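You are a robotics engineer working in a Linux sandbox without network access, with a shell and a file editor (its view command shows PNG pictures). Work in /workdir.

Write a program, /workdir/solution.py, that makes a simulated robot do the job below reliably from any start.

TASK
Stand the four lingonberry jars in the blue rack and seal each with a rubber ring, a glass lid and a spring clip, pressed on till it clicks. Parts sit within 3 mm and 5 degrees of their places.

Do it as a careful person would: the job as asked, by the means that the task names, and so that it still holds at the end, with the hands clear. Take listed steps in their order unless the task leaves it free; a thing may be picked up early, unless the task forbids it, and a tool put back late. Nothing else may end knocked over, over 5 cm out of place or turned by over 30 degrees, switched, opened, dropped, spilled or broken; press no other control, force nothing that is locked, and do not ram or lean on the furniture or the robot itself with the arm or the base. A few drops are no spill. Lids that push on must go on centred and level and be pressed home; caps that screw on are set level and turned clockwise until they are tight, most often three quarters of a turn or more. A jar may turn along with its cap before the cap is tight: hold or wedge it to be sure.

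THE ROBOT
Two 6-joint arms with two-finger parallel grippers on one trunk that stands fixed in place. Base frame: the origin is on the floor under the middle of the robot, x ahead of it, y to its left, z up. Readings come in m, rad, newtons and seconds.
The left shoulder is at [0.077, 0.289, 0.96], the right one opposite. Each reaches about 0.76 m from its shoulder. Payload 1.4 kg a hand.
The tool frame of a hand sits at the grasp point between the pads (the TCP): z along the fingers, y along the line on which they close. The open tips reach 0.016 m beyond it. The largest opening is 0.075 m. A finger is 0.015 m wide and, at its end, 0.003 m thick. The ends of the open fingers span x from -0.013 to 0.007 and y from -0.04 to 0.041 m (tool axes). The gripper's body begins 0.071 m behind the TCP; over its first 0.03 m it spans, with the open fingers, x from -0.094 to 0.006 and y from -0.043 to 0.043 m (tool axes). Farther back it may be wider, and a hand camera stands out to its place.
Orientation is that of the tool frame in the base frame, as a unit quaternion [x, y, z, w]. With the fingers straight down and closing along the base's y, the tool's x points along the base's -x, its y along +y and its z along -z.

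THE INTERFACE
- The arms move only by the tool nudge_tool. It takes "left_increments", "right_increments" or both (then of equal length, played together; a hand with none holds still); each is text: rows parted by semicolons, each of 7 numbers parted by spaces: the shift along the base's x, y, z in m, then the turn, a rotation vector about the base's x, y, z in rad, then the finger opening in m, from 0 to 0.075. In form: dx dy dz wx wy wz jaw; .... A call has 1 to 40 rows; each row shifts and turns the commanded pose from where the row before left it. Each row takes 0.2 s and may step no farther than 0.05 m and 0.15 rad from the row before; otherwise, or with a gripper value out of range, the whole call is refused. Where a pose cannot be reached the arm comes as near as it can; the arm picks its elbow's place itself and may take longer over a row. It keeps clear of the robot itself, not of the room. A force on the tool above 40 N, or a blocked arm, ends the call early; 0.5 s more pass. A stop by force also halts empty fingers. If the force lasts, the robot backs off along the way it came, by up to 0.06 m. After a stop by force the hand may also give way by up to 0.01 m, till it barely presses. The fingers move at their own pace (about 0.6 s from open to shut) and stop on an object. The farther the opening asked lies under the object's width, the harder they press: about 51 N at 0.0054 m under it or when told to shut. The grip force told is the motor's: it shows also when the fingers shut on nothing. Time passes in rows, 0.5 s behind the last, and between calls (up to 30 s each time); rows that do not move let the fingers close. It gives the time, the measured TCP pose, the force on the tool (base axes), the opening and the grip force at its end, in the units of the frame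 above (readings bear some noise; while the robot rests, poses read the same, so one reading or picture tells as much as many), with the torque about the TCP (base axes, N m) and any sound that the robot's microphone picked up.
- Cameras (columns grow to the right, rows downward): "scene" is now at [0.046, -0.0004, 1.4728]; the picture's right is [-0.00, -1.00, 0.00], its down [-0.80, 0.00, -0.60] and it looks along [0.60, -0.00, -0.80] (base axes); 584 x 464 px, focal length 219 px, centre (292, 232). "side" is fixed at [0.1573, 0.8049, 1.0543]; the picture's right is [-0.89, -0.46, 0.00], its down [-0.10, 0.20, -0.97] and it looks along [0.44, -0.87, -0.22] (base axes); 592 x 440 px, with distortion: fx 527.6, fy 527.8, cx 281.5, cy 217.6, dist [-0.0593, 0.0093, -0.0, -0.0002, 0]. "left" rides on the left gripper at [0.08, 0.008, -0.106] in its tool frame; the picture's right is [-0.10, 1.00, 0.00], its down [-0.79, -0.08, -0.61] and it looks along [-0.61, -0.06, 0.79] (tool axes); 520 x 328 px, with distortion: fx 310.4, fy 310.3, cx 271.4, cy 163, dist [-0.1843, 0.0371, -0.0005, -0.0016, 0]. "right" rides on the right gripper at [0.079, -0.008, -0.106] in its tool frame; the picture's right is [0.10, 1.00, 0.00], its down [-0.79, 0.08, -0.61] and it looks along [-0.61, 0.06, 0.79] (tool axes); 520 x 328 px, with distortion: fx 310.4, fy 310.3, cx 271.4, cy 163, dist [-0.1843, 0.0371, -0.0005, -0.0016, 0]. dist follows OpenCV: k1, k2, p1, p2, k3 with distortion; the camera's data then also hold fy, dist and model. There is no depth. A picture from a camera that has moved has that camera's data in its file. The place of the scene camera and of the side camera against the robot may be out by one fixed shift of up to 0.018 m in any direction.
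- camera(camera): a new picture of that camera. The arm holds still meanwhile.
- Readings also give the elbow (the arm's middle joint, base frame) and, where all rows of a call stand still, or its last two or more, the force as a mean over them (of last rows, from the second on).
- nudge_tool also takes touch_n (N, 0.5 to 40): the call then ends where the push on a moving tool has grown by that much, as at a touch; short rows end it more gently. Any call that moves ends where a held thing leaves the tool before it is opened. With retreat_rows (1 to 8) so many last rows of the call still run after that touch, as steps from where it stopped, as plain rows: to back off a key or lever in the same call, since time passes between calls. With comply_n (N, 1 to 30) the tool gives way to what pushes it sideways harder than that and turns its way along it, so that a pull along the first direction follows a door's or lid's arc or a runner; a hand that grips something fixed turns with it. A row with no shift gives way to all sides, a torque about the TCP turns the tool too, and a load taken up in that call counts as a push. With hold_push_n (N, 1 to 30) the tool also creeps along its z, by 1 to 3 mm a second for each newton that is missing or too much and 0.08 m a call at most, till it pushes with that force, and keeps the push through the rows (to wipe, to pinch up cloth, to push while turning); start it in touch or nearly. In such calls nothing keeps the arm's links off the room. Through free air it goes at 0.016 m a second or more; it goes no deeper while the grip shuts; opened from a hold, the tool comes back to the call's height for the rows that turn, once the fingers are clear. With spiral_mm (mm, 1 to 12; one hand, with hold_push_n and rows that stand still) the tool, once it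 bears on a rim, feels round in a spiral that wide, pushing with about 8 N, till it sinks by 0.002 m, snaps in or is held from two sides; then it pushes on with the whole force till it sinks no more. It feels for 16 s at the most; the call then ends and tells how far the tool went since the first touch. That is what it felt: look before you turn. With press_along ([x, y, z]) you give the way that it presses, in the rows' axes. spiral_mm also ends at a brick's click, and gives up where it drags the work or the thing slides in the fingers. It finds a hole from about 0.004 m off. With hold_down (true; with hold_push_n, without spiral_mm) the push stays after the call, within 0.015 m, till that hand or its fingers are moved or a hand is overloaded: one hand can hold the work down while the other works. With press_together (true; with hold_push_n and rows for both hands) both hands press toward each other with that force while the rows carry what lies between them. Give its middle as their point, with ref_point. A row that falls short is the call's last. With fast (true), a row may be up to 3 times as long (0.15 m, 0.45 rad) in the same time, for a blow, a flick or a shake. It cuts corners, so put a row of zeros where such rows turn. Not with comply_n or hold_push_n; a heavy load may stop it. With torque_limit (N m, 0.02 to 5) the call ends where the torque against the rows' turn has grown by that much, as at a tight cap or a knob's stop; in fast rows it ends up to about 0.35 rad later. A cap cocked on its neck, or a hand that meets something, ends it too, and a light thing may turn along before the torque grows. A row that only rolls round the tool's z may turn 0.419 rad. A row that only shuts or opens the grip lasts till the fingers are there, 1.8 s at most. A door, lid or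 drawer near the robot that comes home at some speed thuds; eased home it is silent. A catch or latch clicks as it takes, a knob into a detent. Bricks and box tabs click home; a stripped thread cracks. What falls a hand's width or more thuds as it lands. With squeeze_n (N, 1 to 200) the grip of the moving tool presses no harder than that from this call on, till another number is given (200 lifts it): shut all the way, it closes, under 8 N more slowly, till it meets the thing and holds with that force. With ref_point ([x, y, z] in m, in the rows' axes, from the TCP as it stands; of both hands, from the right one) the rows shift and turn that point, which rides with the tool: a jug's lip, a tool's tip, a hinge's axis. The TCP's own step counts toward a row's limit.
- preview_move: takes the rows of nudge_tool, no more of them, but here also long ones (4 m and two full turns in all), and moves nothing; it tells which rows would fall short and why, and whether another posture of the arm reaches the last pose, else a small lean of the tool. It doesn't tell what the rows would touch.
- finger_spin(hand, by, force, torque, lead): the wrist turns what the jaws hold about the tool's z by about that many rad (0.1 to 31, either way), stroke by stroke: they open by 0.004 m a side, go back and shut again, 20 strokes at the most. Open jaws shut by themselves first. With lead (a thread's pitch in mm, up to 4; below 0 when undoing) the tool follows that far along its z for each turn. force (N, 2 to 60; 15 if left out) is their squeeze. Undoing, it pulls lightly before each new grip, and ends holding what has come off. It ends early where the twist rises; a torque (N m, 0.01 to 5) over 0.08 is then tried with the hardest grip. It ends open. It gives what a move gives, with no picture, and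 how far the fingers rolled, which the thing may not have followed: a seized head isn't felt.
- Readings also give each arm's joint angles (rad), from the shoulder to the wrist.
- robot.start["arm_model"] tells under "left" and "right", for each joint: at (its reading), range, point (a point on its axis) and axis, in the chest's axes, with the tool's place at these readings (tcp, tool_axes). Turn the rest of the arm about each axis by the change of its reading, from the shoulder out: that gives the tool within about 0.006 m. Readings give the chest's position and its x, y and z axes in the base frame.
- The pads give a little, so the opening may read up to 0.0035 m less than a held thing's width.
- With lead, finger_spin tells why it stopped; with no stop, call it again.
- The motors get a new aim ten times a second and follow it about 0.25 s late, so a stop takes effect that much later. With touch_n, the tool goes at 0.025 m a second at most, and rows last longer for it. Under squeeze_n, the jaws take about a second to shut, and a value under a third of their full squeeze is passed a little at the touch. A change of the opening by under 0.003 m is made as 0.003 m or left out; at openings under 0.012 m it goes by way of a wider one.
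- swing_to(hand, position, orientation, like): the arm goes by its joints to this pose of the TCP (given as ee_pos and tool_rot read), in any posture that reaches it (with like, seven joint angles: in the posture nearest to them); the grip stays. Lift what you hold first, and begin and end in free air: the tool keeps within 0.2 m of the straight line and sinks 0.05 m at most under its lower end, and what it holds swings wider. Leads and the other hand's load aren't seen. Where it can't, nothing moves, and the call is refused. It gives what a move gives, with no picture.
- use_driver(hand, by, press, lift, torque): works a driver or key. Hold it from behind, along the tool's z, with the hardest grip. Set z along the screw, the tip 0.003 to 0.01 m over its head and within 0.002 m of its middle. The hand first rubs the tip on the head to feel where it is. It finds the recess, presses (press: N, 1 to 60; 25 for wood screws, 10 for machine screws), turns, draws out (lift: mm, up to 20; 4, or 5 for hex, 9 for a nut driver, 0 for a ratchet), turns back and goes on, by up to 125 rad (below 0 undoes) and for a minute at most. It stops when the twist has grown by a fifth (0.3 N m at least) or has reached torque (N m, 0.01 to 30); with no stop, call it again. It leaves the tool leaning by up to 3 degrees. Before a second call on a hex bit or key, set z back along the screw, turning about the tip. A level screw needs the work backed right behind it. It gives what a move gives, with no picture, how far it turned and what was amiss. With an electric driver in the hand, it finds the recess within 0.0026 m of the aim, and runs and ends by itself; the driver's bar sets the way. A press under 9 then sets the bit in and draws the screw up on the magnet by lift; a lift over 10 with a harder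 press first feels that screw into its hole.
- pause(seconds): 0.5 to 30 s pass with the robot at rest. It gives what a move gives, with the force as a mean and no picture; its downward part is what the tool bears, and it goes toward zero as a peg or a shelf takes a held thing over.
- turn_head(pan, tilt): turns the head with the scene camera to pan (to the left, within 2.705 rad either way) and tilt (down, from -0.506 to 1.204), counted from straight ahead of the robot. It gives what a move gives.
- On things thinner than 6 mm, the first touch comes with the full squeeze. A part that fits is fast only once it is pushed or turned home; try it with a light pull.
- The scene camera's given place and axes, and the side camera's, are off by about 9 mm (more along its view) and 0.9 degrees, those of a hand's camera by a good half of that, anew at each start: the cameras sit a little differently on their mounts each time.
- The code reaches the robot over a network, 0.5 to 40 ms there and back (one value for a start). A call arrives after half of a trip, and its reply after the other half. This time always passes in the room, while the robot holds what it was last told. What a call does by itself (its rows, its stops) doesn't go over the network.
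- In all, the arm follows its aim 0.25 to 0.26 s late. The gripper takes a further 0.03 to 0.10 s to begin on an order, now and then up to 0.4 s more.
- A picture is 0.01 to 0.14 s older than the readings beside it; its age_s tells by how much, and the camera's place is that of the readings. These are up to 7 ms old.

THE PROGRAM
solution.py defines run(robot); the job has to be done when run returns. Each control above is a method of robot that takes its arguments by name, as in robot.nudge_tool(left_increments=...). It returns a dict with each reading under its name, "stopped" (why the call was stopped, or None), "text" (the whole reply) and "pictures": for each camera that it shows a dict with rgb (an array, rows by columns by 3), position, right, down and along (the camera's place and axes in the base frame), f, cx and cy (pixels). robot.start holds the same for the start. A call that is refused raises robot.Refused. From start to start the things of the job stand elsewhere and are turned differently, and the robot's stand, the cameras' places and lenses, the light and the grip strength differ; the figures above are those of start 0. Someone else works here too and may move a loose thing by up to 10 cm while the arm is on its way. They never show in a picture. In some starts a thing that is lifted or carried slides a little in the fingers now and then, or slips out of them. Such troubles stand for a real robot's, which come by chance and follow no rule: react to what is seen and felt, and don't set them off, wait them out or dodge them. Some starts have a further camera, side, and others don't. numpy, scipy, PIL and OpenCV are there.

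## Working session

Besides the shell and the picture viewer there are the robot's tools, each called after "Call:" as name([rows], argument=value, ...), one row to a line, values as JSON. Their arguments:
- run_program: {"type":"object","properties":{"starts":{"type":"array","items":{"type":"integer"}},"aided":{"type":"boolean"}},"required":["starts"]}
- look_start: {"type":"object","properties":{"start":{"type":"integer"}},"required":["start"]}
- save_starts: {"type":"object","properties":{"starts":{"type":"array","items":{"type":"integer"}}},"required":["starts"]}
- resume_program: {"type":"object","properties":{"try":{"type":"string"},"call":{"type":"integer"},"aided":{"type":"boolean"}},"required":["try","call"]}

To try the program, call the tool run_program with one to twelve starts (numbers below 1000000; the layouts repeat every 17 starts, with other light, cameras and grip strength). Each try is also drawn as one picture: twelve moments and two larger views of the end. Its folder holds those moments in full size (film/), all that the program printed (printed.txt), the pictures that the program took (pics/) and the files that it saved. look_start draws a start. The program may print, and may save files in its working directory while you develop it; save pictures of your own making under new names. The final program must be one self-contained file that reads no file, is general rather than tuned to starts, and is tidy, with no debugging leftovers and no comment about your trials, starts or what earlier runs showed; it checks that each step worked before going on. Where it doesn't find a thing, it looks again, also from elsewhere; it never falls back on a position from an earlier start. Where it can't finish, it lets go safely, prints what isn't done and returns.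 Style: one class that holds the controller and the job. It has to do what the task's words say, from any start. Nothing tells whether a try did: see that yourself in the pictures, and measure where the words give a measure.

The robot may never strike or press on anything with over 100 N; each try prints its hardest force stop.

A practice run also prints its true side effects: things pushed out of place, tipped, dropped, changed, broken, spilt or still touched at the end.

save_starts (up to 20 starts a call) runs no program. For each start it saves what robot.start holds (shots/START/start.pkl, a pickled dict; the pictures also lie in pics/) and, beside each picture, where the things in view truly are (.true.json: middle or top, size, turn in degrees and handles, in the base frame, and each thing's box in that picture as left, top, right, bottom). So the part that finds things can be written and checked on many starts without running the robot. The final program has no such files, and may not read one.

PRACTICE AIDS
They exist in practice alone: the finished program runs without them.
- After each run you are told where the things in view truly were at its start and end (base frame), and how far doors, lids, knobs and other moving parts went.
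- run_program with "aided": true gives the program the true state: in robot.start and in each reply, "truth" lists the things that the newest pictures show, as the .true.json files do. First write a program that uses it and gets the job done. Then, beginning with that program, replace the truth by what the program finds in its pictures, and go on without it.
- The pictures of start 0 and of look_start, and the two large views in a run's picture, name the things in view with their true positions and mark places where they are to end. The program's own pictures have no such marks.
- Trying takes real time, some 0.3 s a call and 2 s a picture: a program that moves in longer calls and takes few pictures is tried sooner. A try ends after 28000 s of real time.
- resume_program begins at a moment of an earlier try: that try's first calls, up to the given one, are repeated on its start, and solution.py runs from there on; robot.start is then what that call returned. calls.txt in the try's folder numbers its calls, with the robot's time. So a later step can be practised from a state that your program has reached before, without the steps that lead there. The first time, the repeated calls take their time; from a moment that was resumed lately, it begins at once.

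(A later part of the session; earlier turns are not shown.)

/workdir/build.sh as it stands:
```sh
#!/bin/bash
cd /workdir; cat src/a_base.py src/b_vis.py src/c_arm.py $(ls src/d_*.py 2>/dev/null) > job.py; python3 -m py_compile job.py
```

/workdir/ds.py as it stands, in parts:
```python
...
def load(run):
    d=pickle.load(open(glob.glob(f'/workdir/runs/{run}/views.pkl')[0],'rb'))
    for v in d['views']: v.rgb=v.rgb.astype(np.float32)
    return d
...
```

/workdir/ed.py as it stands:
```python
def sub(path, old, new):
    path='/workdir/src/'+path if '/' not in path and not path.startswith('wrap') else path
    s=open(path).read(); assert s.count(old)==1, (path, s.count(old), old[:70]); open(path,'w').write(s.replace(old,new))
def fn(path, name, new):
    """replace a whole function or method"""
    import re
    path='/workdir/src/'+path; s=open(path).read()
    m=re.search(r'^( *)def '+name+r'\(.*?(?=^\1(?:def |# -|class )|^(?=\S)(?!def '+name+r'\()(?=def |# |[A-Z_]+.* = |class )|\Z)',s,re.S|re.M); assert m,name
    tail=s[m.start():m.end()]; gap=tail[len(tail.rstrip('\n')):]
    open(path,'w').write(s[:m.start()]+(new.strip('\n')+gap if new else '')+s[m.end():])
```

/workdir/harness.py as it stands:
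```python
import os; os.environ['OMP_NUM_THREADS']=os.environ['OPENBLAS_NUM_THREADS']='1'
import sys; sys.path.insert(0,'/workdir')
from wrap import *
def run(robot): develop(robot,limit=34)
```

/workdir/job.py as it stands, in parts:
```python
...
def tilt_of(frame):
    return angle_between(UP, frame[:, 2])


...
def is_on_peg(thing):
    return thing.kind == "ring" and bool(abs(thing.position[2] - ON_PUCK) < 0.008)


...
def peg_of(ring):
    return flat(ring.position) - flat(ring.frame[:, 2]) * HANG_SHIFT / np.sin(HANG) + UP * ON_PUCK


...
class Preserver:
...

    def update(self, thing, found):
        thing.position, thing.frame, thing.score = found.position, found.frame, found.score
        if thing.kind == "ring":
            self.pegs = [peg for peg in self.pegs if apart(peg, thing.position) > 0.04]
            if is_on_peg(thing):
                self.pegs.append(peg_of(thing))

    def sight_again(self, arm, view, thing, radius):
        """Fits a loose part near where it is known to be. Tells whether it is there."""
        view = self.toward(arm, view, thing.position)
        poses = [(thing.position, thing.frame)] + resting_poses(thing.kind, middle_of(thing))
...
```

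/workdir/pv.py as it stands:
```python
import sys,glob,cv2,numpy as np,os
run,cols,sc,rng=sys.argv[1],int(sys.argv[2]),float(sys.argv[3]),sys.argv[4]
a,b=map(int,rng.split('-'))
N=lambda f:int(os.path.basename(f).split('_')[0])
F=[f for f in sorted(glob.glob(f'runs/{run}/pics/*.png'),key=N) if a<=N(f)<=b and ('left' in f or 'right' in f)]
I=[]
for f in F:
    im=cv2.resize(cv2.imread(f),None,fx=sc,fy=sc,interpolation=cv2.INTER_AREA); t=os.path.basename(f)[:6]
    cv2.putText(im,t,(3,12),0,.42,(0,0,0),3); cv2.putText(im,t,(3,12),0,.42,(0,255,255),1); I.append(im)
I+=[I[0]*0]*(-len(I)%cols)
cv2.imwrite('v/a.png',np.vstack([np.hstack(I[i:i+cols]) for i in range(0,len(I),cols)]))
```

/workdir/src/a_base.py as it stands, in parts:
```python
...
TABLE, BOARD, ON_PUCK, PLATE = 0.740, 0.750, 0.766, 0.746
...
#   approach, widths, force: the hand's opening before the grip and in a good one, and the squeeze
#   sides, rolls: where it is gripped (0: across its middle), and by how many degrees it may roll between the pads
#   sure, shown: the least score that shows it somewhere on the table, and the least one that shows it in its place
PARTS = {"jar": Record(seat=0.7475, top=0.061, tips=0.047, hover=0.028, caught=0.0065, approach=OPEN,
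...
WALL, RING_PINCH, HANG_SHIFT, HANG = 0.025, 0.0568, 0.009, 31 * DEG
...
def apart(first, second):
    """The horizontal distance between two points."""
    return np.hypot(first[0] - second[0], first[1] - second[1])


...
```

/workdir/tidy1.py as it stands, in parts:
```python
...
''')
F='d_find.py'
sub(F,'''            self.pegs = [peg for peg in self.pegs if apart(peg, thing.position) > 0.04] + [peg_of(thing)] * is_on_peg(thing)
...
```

```bash
cd /workdir && grep -n "is_on_peg\|is_stuck" job.py | cut -c1-140; grep -n "def is_level" -A3 job.py; python3 - <<'E'
from ed import *
sub('a_base.py','''#   sides, rolls: where it is gripped (0: across its middle), and by how many degrees it may roll between the pads
''','''#   sides: where it is gripped (0: across its middle)
#   rolls, pitches: by how many degrees it may turn between the pads
''')
sub('b_vis.py','''return thing.kind == "ring" and bool(abs(thing.position[2] - ON_PUCK) < 0.008)''','''return thing.kind == "ring" and not thing.propped and bool(abs(thing.position[2] - ON_PUCK) < 0.008)''')
fn('d_find.py','update','''
    def update(self, thing, found):
        """Takes over a sighting. A ring that lies aslant away from the known pegs is propped up on something else."""
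        thing.position, thing.frame, thing.score = found.position, found.frame, found.score
        thing.propped = tilt_of(thing.frame) > HANG / 2 and all(apart(peg, thing.position) > 0.025 for peg in self.pegs)
        if thing.kind == "ring" and not thing.propped:
            self.pegs = [peg for peg in self.pegs if apart(peg, thing.position) > 0.04]
            if is_on_peg(thing):
                self.pegs.append(peg_of(thing))
''')
E
./build.sh; awk 'length>120' job.py; rm -rf runs/090_start4005/ck; timeout 500 python3 rp.py 090_start4005; awk '{t=$2+0} t>=519' runs/090_start4005/out.txt | cut -c1-150 | head; ls runs/090_start4005/ck | tr '\n' ' '; sed -n '/def __init__(s,robot,ck=None)/,/def say/p' wrap.py | tail -n 2 | head -n 1
```

```text
710:def is_on_peg(thing):
714:def is_stuck(thing):
716:    return is_on_peg(thing) and (tilt_of(thing.frame) < HANG - 10 * DEG or thing.missed)
1091:                  if not any(is_on_peg(thing) and apart(thing.position, peg) < 0.03 for thing in without)]
1318:            if is_on_peg(thing):
1463:        if is_stuck(thing):
1474:            if side and not is_level(thing.frame) and not is_stuck(thing):
1476:                cost += 8 * below_top ** 2 + 100 * (below_top > 0.55 and is_on_peg(thing))
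1608:        if cost > AWKWARD and is_on_peg(thing) and not is_stuck(thing):
1628:            if is_stuck(thing) or (np.linalg.norm(pose[0] - earlier[0]) < 0.02
1684:        if not is_stuck(ring):
1704:            if is_stuck(thing):
1707:            if not is_stuck(thing):
1710:        if is_stuck(thing):
690:def is_level(frame):
691-    return tilt_of(frame) < 6 * DEG
692-
693-
[431 519s]  NOT SEEN [0.5574 0.09   0.766 ] tilt 31.0 score 0.92 None
[435 523s]  NOT SEEN [0.5574 0.09   0.766 ] tilt 31.0 score 0.92 None
[439 527s]  survey {'jar': 4, 'ring': 4, 'lid': 4, 'clip': 4}
[439 527s] TROUBLE the ring is not where it was
[439 527s] === step 11 ring known 1 plan 0.8s left [0.506 0.114 0.766] tilt 25.6 cost 33.1 lean 25 yaw -38 side 1
[442 531s]   off path 531 0.096
[443 531s]  seen [0.5054 0.1102 0.7632] tilt 25.1 score 0.87 None
[444 535s]   off path 535 0.092
[445 535s]  again (2.2 1.0 0.0)
[447 535s]  in err (0.0 -0.0 0.0)
126.pkl 142.pkl 171.pkl 201.pkl 228.pkl 301.pkl 359.pkl 412.pkl 439.pkl 65.pkl 94.pkl             d=pickle.load(open(ck,'rb')); d['step']-=1; s.robot=Rec(robot); s.reading=robot.start; s.heard=''; s.stage=None; s.vacated=[]; s.unseen=np.zeros(SPOTS.shape[:2]); s.surveys=0; s.robot.n=d.pop('n'); s.step=d.pop('step'); s.__dict__.update(d); [setattr(w,'failures',getattr(w,'failures',0)) for w in s.wells]
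```

```bash
cd /workdir && python3 - <<'E'
import glob,os,pickle
from wrap import *
F=sorted([f for f in glob.glob('runs/090_start4005/pics/*.png') if not os.path.basename(f).startswith('000')],key=lambda f:int(os.path.basename(f).split('_')[0]))
C=[l.split()[0] for l in open('runs/090_start4005/calls.txt') if 'camera' in l]
print([(os.path.basename(f),c) for f,c in zip(F,C) if 519<=int(os.path.basename(f).split('_')[0])<=531])
d=pickle.load(open('runs/090_start4005/ck/439.pkl','rb'))
for a in d['arms']: a.anchored=False
pickle.dump(d,open('ck/4005_439.pkl','wb'))
E
sed "s#develop(robot,limit=34)#develop(robot,'/workdir/ck/4005_439.pkl',13)#" harness.py > solution.py
```

```text
[('519_left.png', '470'), ('523_left.png', '474'), ('527_left.png', '478'), ('531_left.png', '482')]
```

Call:
resume_program(try="090_start4005", call=478, aided=true)

```text
start 4005: the program ran to its end; ended at 856 s after 92 calls; force stops 0; side effects: none; picture: runs/095_start4005/film.png
truly, at the start (base frame, m): preserving rack middle [0.501, -0.092, 0.759], turned -90.0 degrees; lingonberry jar middle [0.6, 0.308, 0.786], turned 125.0 degrees; rubber ring middle [0.561, 0.094, 0.767], turned -92.0 degrees; glass lid middle [0.583, 0.22, 0.756], turned -175.0 degrees; lingonberry jar middle [0.632, -0.501, 0.776], turned 30.0 degrees; rubber ring middle [0.56, -0.3, 0.767], turned -90.0 degrees; glass lid middle [0.525, -0.515, 0.756], turned -146.0 degrees; lingonberry jar middle [0.392, 0.331, 0.786], turned -118.0 degrees; rubber ring middle [0.391, 0.099, 0.767], turned -92.0 degrees; glass lid middle [0.484, 0.31, 0.756], turned 165.0 degrees; lingonberry jar middle [0.391, -0.613, 0.768], turned 9.0 degrees; rubber ring middle [0.39, -0.3, 0.767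], turned -90.0 degrees; glass lid middle [0.667, -0.332, 0.746], turned -102.0 degrees; spring clip middle [0.483, 0.096, 0.772], turned -92.0 degrees; spring clip middle [0.541, -0.395, 0.772], turned 105.0 degrees; spring clip middle [0.462, 0.203, 0.772], turned -26.0 degrees
truly, at the end (base frame, m): preserving rack middle [0.501, -0.092, 0.759], turned -90.0 degrees; lingonberry jar middle [0.551, -0.041, 0.784], turned 90.0 degrees; rubber ring middle [0.452, -0.043, 0.813], turned 57.0 degrees; glass lid middle [0.451, -0.043, 0.821], turned 153.0 degrees; lingonberry jar middle [0.551, -0.141, 0.784], turned 66.0 degrees; rubber ring middle [0.551, -0.042, 0.813], turned -62.0 degrees; glass lid middle [0.526, -0.513, 0.756], turned -146.0 degrees; lingonberry jar middle [0.452, -0.042, 0.784], turned -140.0 degrees; rubber ring middle [0.551, -0.141, 0.813], turned -93.0 degrees; glass lid middle [0.551, -0.042, 0.821], turned 143.0 degrees; lingonberry jar middle [0.451, -0.141, 0.784], turned 175.0 degrees; rubber ring middle [0.451, -0.14, 0.813], turned -76.0 degrees; glass lid middle [0.667, -0.332, 0.746], turned -102.0 degrees; spring clip middle [0.481, 0.089, 0.772], turned -88.0 degrees; spring clip middle [0.542, -0.393, 0.772], turned 105.0 degrees; spring clip middle [0.462, 0.203, 0.772], turned -26.0 degrees
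```

```bash
cd /workdir && cp old/final_v3.py solution.py; R=$(ls -d runs/*_start4005 | tail -n 1); echo $R; cut -c1-170 $R/out.txt | head -50; python3 pv.py ${R#runs/} 4 0.6 1-60
```

```text
runs/095_start4005
[439 719s] === step 11 ring known 1 plan 0.8s left [0.506 0.114 0.766] tilt 25.6 cost 33.1 lean 25 yaw -38 side 1
[444 726s]  seen [0.5064 0.1097 0.7633] tilt 25.2 score 0.93 ([0.506, 0.107, 0.769], 25)
[446 730s]  again (0.4 -0.3 0.0)
[447 733s]  in err (-0.4 -1.1 2.6)
[451 736s]  load (1.0 -24.4 8.3) d (-2.3 -1.5 -1.7) pitch 18.2 roll 11.4 score 0.90/0.23 w 0.0063
[455 742s]  load (1.0 -24.4 8.3) d (0.4 -0.1 0.2) pitch 18.9 roll 11.2 score 0.85/0.83 w 0.0063
[455 742s]  jar ('(1.7 -0.6 1.7)', 0.65)
[459 747s]  load (1.0 -24.4 8.3) d (-0.2 -0.5 1.3) pitch 18.1 roll 11.3 score 0.75/0.65 w 0.0063
[459 747s]  jar ('(1.0 -0.0 1.3)', 0.67)
[462 754s]  lower True load off seat (0.5 -0.5 13.9)
[468 761s]  EXAMINE ring seated tilt 0.3 0.83 (0.9 -0.4 -0.7) truth (0.813, 0, '(1.0 0.0)')
[468 761s] === step 12 lid known 4 plan 1.1s left [0.482 0.317 0.743] tilt 0.6 cost 2.1 lean 35 yaw -13 side 0
[472 768s]  seen [0.4796 0.3165 0.7497] tilt 0.2 score 0.62 ([0.484, 0.31, 0.756], 0)
[474 772s]  again (3.9 -2.5 0.0)
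[476 776s]  in err (-1.8 -0.2 0.2)
[480 780s]  load (3.8 0.3 24.3) d (-2.2 0.3 7.1) pitch 34.2 roll -0.8 score 0.72/0.13 w 0.0553
[484 786s]  load (3.8 0.3 24.3) d (1.3 0.1 -2.6) pitch 34.0 roll -1.7 score 0.58/0.54 w 0.0553
[484 786s]  jar ('(0.3 -0.0 -2.3)', 0.74)
[488 791s]  load (3.8 0.3 24.3) d (-1.3 -1.5 1.2) pitch 32.5 roll 0.4 score 0.57/0.54 w 0.0553
[488 791s]  jar ('(0.7 -1.6 -1.1)', 0.65)
[492 800s]  lower True load off seat (2.8 -0.9 -1.3)
[498 806s]  jar ('(-1.5 1.7 -0.3)', 0.56)
[498 806s]  EXAMINE lid seated tilt 0.0 0.70 (-0.6 0.4 -0.8) truth (0.821, 0, '(0.0 -1.0)')
[498 806s] === step 13 lid known 3 plan 0.9s left [0.585 0.223 0.738] tilt 5.9 cost 0.6 lean 20 yaw -38 side 0
[502 813s]  seen [0.5812 0.2269 0.749 ] tilt 0.3 score 0.75 ([0.583, 0.22, 0.756], 0)
[506 819s]  seen [0.5806 0.2243 0.7491] tilt 0.2 score 0.77 ([0.583, 0.22, 0.756], 0)
[508 822s]  again (2.0 -0.9 0.0)
[510 827s]  in err (0.5 -0.1 1.9)
[514 831s]  load (5.2 0.5 22.2) d (-1.1 0.5 4.2) pitch 19.4 roll -1.8 score 0.79/0.41 w 0.0553
[518 836s]  load (6.2 -0.0 20.2) d (1.0 -0.5 -1.9) pitch 19.5 roll -0.5 score 0.72/0.61 w 0.0553
[518 836s]  jar ('(-0.2 -0.5 -1.5)', 0.83)
[522 841s]  load (6.2 -0.0 20.2) d (-0.9 -0.2 1.2) pitch 18.6 roll -0.8 score 0.79/0.77 w 0.0553
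[522 841s]  jar ('(-0.6 -2.4 -0.3)', 0.78)
[525 848s]  lower True load off seat (0.3 -1.3 0.4)
[531 856s]  jar ('(-0.4 0.0 -0.2)', 0.65)
[531 856s]  EXAMINE lid seated tilt 0.1 0.82 (0.0 -2.2 0.2) truth (0.821, 0, '(-1.0 -1.0)')
[531 856s] === step 14 lid known 2 plan 0.6s right [ 0.531 -0.515  0.742] tilt 5.0 cost 0.1 lean 10 yaw -25 side 0
[531 856s] LIMIT
[531 856s] stacks [2, 3, 2, 3]
[531 856s] real 167Traceback (most recent call last):
  File "/workdir/pv.py", line 10, in <module>
    I+=[I[0]*0]*(-len(I)%cols)
        ~^^^
IndexError: list index out of range
```

View /workdir/v/a.png

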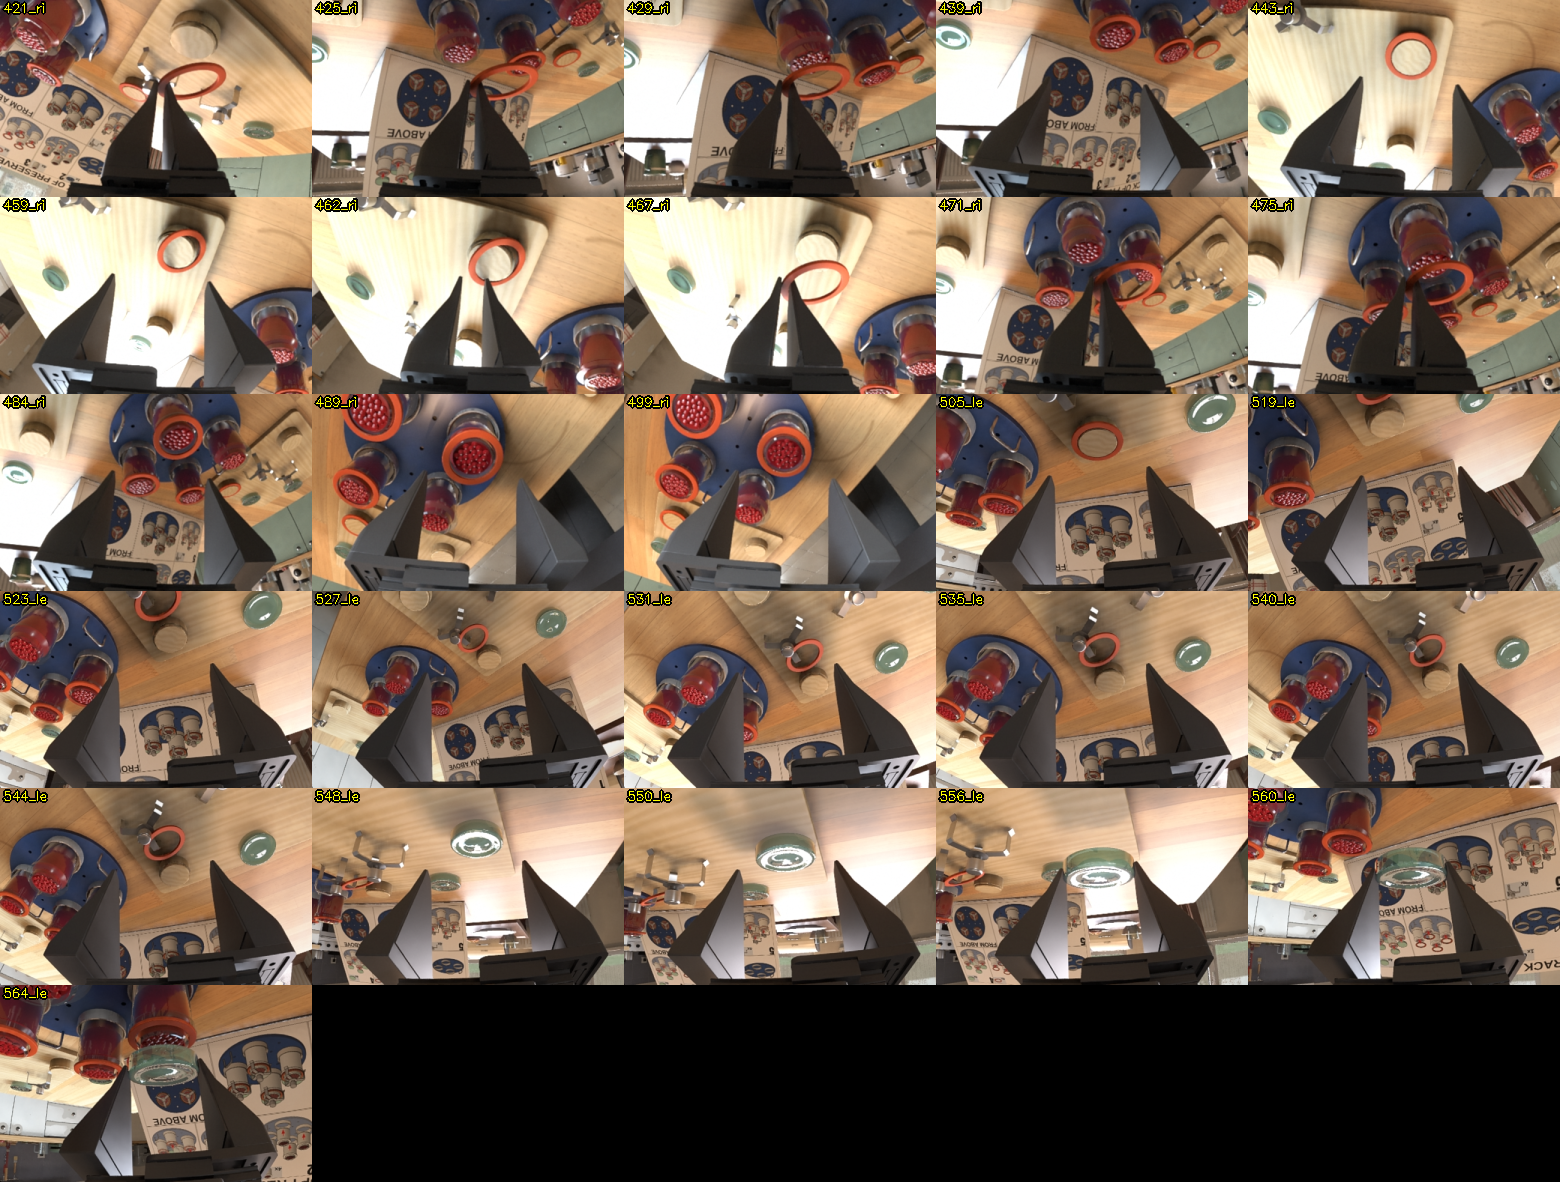

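```bash
cd /workdir; git status >/dev/null 2>&1; mkdir -p /tmp/j4 && cp job.py /tmp/job_new.py && cp old/cand_v4b.py job.py && (timeout 200 python3 rp.py 090_start4011 & timeout 200 python3 rp.py 090_start4004; wait); cp /tmp/job_new.py job.py; grep -E "===|TROUB|NOT SEEN|off path|DIVERG| seen" runs/090_start4004/out.txt | head -32 | cut -c1-130; echo; grep -E "===|TROUB|NOT SEEN|off path|DIVERG| seen|load " runs/090_start4011/out.txt | head -44 | cut -c1-130
```

```text
[93 110s] === step 1 jar known 6 plan 1.2s right [ 0.369 -0.53   0.751] tilt 0.8 cost 0.6 lean 15 yaw -37 side 0
[97 115s]  seen [ 0.374  -0.5302  0.7501] tilt 0.2 score 0.67 None
[122 146s] === step 2 jar known 5 plan 1.0s right [ 0.614 -0.537  0.741] tilt 14.6 cost 5.2 lean 50 yaw -23 side 0
[126 151s]  NOT SEEN [ 0.6143 -0.5368  0.7413] tilt 14.6 score 0.70 None
[130 155s]  NOT SEEN [ 0.6143 -0.5368  0.7413] tilt 14.6 score 0.70 None
[130 155s] TROUBLE the jar is not where it was
[130 155s] === step 3 jar known 4 plan 0.9s right [ 0.493 -0.346  0.738] tilt 0.2 cost 1.0 lean 10 yaw -51 side 0
[134 160s]  NOT SEEN [ 0.4932 -0.3456  0.7383] tilt 0.2 score 0.56 None
[138 164s]  NOT SEEN [ 0.4932 -0.3456  0.7383] tilt 0.2 score 0.56 None
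[138 164s] TROUBLE the jar is not where it was
[138 164s] === step 4 jar known 3 plan 1.1s right [0.508 0.102 0.745] tilt 0.5 cost 3.0 lean 35 yaw 57 side 0
[142 169s]  NOT SEEN [0.5082 0.1024 0.7451] tilt 0.5 score 0.54 None
[146 173s]  NOT SEEN [0.5082 0.1024 0.7451] tilt 0.5 score 0.54 None
[150 178s] TROUBLE the jar is not where it was
[150 178s] === step 5 jar known 3 plan 1.0s right [ 0.659 -0.483  0.742] tilt 0.5 cost 3.3 lean 40 yaw -17 side 0
[154 183s]  seen [ 0.6538 -0.4793  0.7396] tilt 0.0 score 0.53 None
[167 198s]   off path 198 0.153
[180 214s] === step 6 jar known 2 plan 0.6s left [0.606 0.273 0.749] tilt 0.5 cost 2.2 lean 35 yaw -3 side 0
[186 220s]  seen [0.6192 0.2715 0.7471] tilt 12.7 score 0.58 None
[195 230s]   off path 230 0.028
[211 252s]   off path 252 0.027
[212 252s] === step 7 jar known 1 plan 0.3s left [0.35  0.302 0.749] tilt 1.1 cost 0.7 lean 20 yaw 0 side 0
[216 256s]  seen [0.3559 0.3036 0.749 ] tilt 0.3 score 0.70 None
[238 285s]   off path 285 0.05
[239 285s] === step 8 ring known 4 plan 2.7s left [0.556 0.055 0.766] tilt 2.1 cost 0.5 lean 20 yaw 4 side -1
[242 290s]   off path 290 0.055
[243 290s]  seen [0.563  0.0529 0.7657] tilt 0.2 score 0.90 None
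[256 306s]  seen [0.5617 0.0593 0.7627] tilt 31.5 score 0.94 None
[278 332s] === step 9 ring known 3 plan 1.8s right [0.386 0.063 0.766] tilt 2.0 cost 0.3 lean 15 yaw 48 side -1
[284 339s]  seen [0.3974 0.0646 0.7654] tilt 0.1 score 0.94 None
[299 354s]  seen [0.3929 0.07   0.7634] tilt 31.5 score 0.97 None
[322 381s] === step 10 ring known 2 plan 1.2s right [ 0.546 -0.326  0.766] tilt 2.2 cost 0.0 lean 10 yaw -3 side -1

[73 87s] === step 1 jar known 4 plan 1.5s right [ 0.5   -0.453  0.743] tilt 2.3 cost 0.3 lean 10 yaw -19 side 0
[77 92s]  seen [ 0.4995 -0.4504  0.7496] tilt 0.6 score 0.76 None
[85 101s]  load (13.2 -0.6 67.3) d (1.3 -0.6 4.1) pitch 10.4 roll 0.6 score 0.74/0.45 w 0.0580
[89 106s]  load (13.2 -0.6 67.3) d (0.1 -0.2 0.1) pitch 10.5 roll 0.6 score 0.63/0.63 w 0.0580
[93 110s]  load (13.2 -0.6 67.3) d (0.3 0.0 0.0) pitch 10.7 roll 0.5 score 0.67/0.67 w 0.0580
[95 110s]  lower True load off seat (-0.1 -0.0 -5.0)
[100 120s]   off path 120 0.041
[101 120s] === step 2 jar known 3 plan 1.2s left [0.47  0.225 0.747] tilt 2.0 cost 0.5 lean 15 yaw -10 side 0
[106 127s]   off path 127 0.117
[107 127s]  seen [0.4714 0.2241 0.7494] tilt 0.2 score 0.68 None
[110 132s]   off path 132 0.128
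[115 137s]   off path 137 0.133
[116 137s]  load (21.7 0.3 63.1) d (4.8 0.3 0.5) pitch 20.2 roll -0.2 score 0.76/0.54 w 0.0580
[119 142s]   off path 142 0.274
[120 142s]  load (21.7 0.3 63.1) d (0.0 0.0 -0.3) pitch 20.1 roll -0.2 score 0.71/0.69 w 0.0580
[123 148s]   off path 148 0.14
[124 148s]  load (21.7 0.3 63.1) d (0.2 0.1 -0.7) pitch 19.8 roll -0.3 score 0.67/0.65 w 0.0580
[126 148s]  lower True load off seat (0.0 -0.0 -5.0)
[131 157s]   off path 157 0.128
[135 161s]   off path 161 0.248
[139 164s]   off path 164 0.282
[145 177s] DIVERGED /workdir/runs/090_start4011/pics/177_left.png
```

```bash
cd /workdir && ls runs/090_start4011/pics | grep png | sort -n | sed -n 20,75p | tr '\n' ' ' | sed 's/.png//g'; python3 pv.py 090_start4011 5 0.55 127-290; awk '$2>195 && $2<330 {printf "%s:%d%s ", $1,$2,substr($4,1,1)}' runs/090_start4011/calls.txt
```

```text
092_right 095_right 101_right 106_right 110_right 120_right 127_left 132_left 137_left 142_left 148_left 157_left 161_left 164_left 177_left 179_left 186_left 191_left 195_left 204_left 210_right 216_right 223_right 225_right 238_right 242_right 244_right 250_right 254_right 258_right 267_right 271_right 290_right 294_right 312_right 317_right 323_right 327_right 331_right 341_right 346_right 356_right 360_right 381_right 385_right 401_right 405_right 410_right 414_right 419_right 428_right 432_right 452_right 454_right 459_right 464_right 128:195n 129:197n 130:197s 131:200n 132:200c 133:203n 134:204s 135:206n 136:206c 137:210n 138:210c 139:213n 140:215n 141:216n 142:218n 143:219s 144:220n 145:221s 146:222n 147:225n 148:226s 149:228n 150:228c 151:232n 152:232c 153:234n 154:237n 155:239n 156:240n 157:241n 158:241c 159:243n 160:244s 161:246n 162:246c 163:248n 164:249s 165:252n 166:252c 167:255n 168:257n 169:259n 170:260n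 171:261n 172:262s 173:264n 174:264c 175:268n 176:269s 177:271n 178:272s 179:273n 180:273c 181:276n 182:277s 183:279n 184:281n 185:281c 186:283n 187:286n 188:289n 189:290n 190:292n 191:292c 192:295n 193:295c 194:298n 195:299s 196:302n 197:304n 198:307n 199:308n 200:309n 201:310n 202:313n 203:314s 204:316n 205:316c 206:318n 207:319s 208:321n 209:321c 210:325n 211:325c 212:328n 
```

View /workdir/v/a.png

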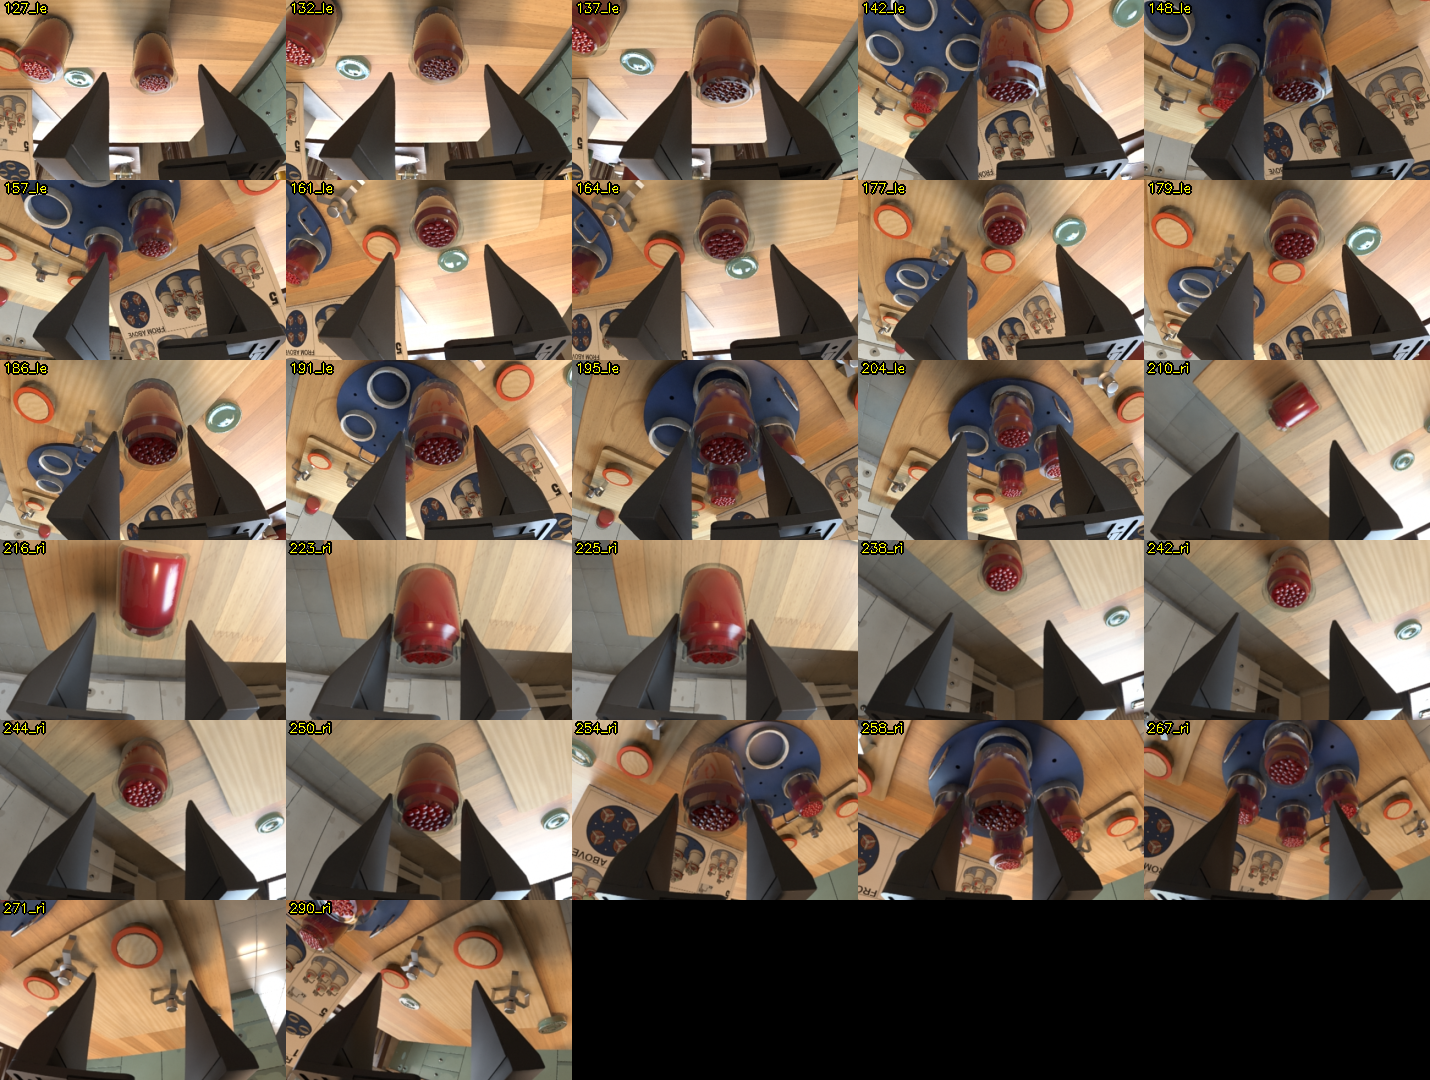

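```bash
cd /workdir && grep -v "nudge_tool$\|swing_to$\|camera$" runs/090_start4011/calls.txt | head -5; ls runs/090_start4011/film | tr '\n' ' '; ls runs/090_start4011/pics | grep png | sort -n | sed -n '76,$p' | tr '\n' ' ' | sed 's/.png//g; s/_left/L/g; s/_right/r/g'
```

```text
5 8.5 s turn_head
00_0s.png 01_33s.png 02_90s.png 03_139s.png 04_198s.png 05_276s.png 06_432s.png 07_592s.png 08_730s.png 09_858s.png 10_1058s.png 11_1215s.png 468r 475r 481L 500L 504L 518L 522L 527L 531L 535L 543L 547L 551L 557L 561L 565L 576L 580L 584L 588L 597L 601L 605L 610L 614L 618L 629L 635r 639r 645r 649r 654r 663r 667r 669r 675r 679r 683r 692r 696r 706r 710r 714r 721r 725r 729r 740r 744r 746r 752r 757r 761r 773r 779L 783L 789L 794L 798L 814L 818L 822L 829L 833L 837L 849L 
```

```bash
cd /workdir && python3 pv.py 090_start4011 6 0.5 475-565
```

```text
(no output)
```

View /workdir/v/a.png

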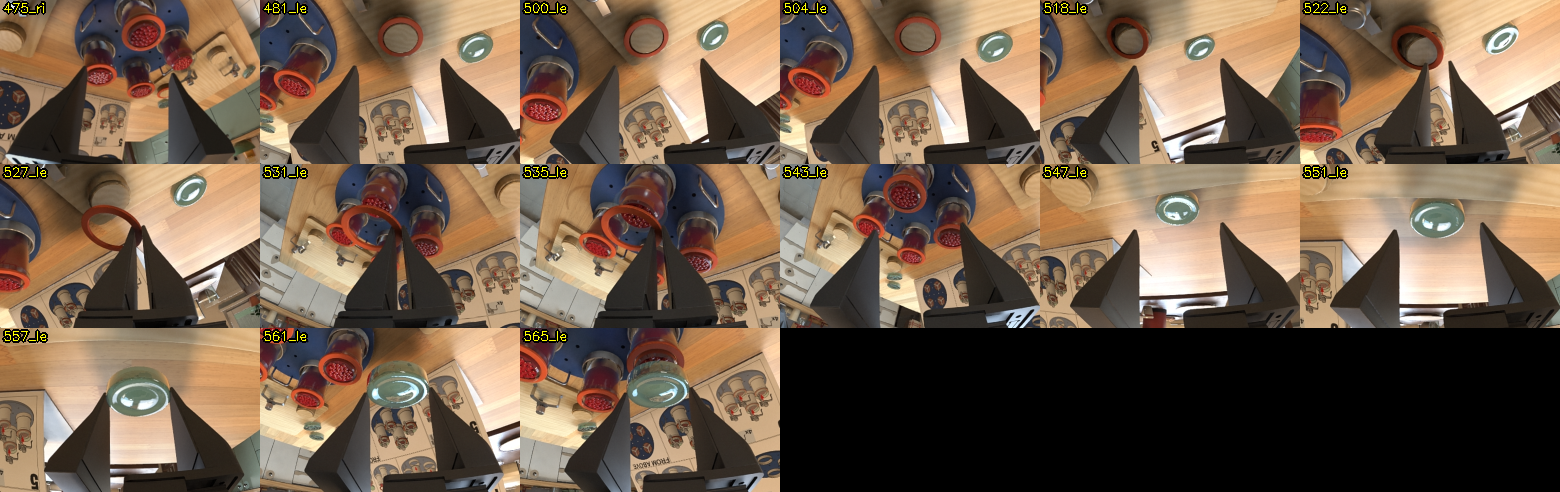

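```bash
cd /workdir && python3 pv.py 090_start4011 3 0.8 580-605; python3 - <<'E'
import json,numpy as np
for n in (580,584,588,597,601,605):
    d=json.load(open(f'/workdir/runs/090_start4011/pics/{n}_left.json')); print(n,np.round(d['position'],3),np.round(d['along'],2))
E
```

```text
580 [0.243 0.267 0.92 ] [ 0.53  0.53 -0.66]
584 [0.252 0.48  0.906] [ 0.45 -0.69 -0.57]
588 [0.227 0.461 0.863] [ 0.45 -0.7  -0.55]
597 [0.242 0.292 0.927] [ 0.27  0.58 -0.77]
601 [0.253 0.478 0.908] [ 0.45 -0.68 -0.58]
605 [0.227 0.46  0.862] [ 0.45 -0.7  -0.55]
```

View /workdir/v/a.png

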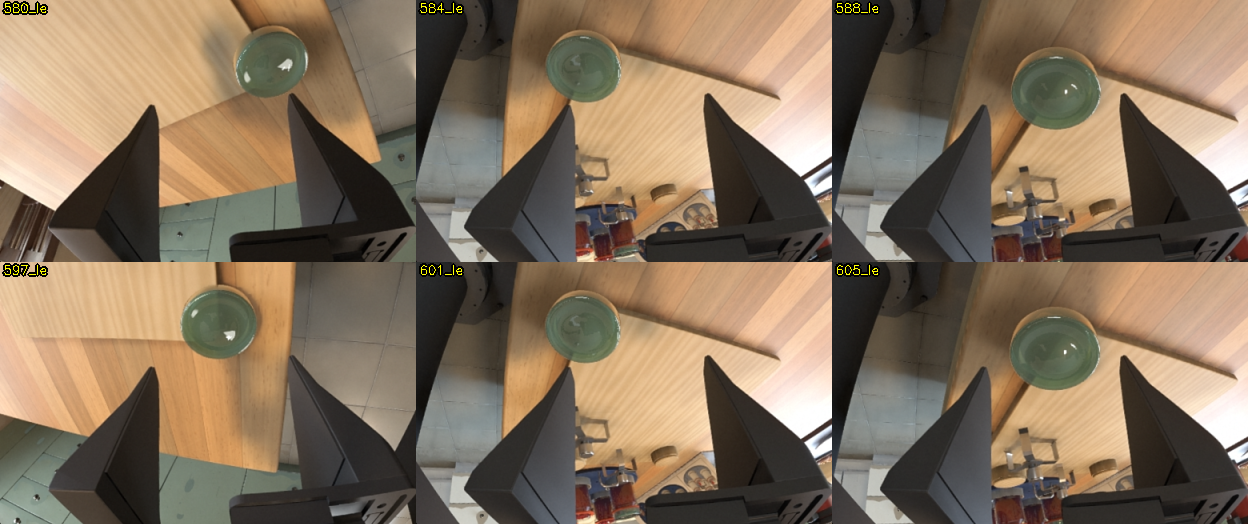

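```bash
cd /workdir && ./build.sh && cp job.py old/cand_v5.py; cat lq.sh; cp harness.py solution.py
```

```text
#!/bin/bash
# lq.sh run... : only what went other than smoothly
for r in "$@"; do echo "== $r"; awk '/=== step/{h=$0; sub(/plan [0-9.]*s /,"",h); sub(/=== step/,"#",h); split(substr($1,2),a," "); if(n&&a[1]-n>60)print "   (slow: " a[1]-n " calls) " p; n=a[1]; p=h; shown=0; if(/None$/)print h; next}
/stops so far: [0-9]*.\]/{next}
/left the tool|heard: snap/ && !/thud/{next}
/TROUBLE|NOT SEEN|stacks|real|Error|LIMIT|  !|lower False|again None|EXAMINE [a-z]* (crooked|missing)|rack None|jar None/{if(!shown&&!/stacks|real/){print h; shown=1}; print}' runs/$r/out.txt | cut -c1-150; done
```

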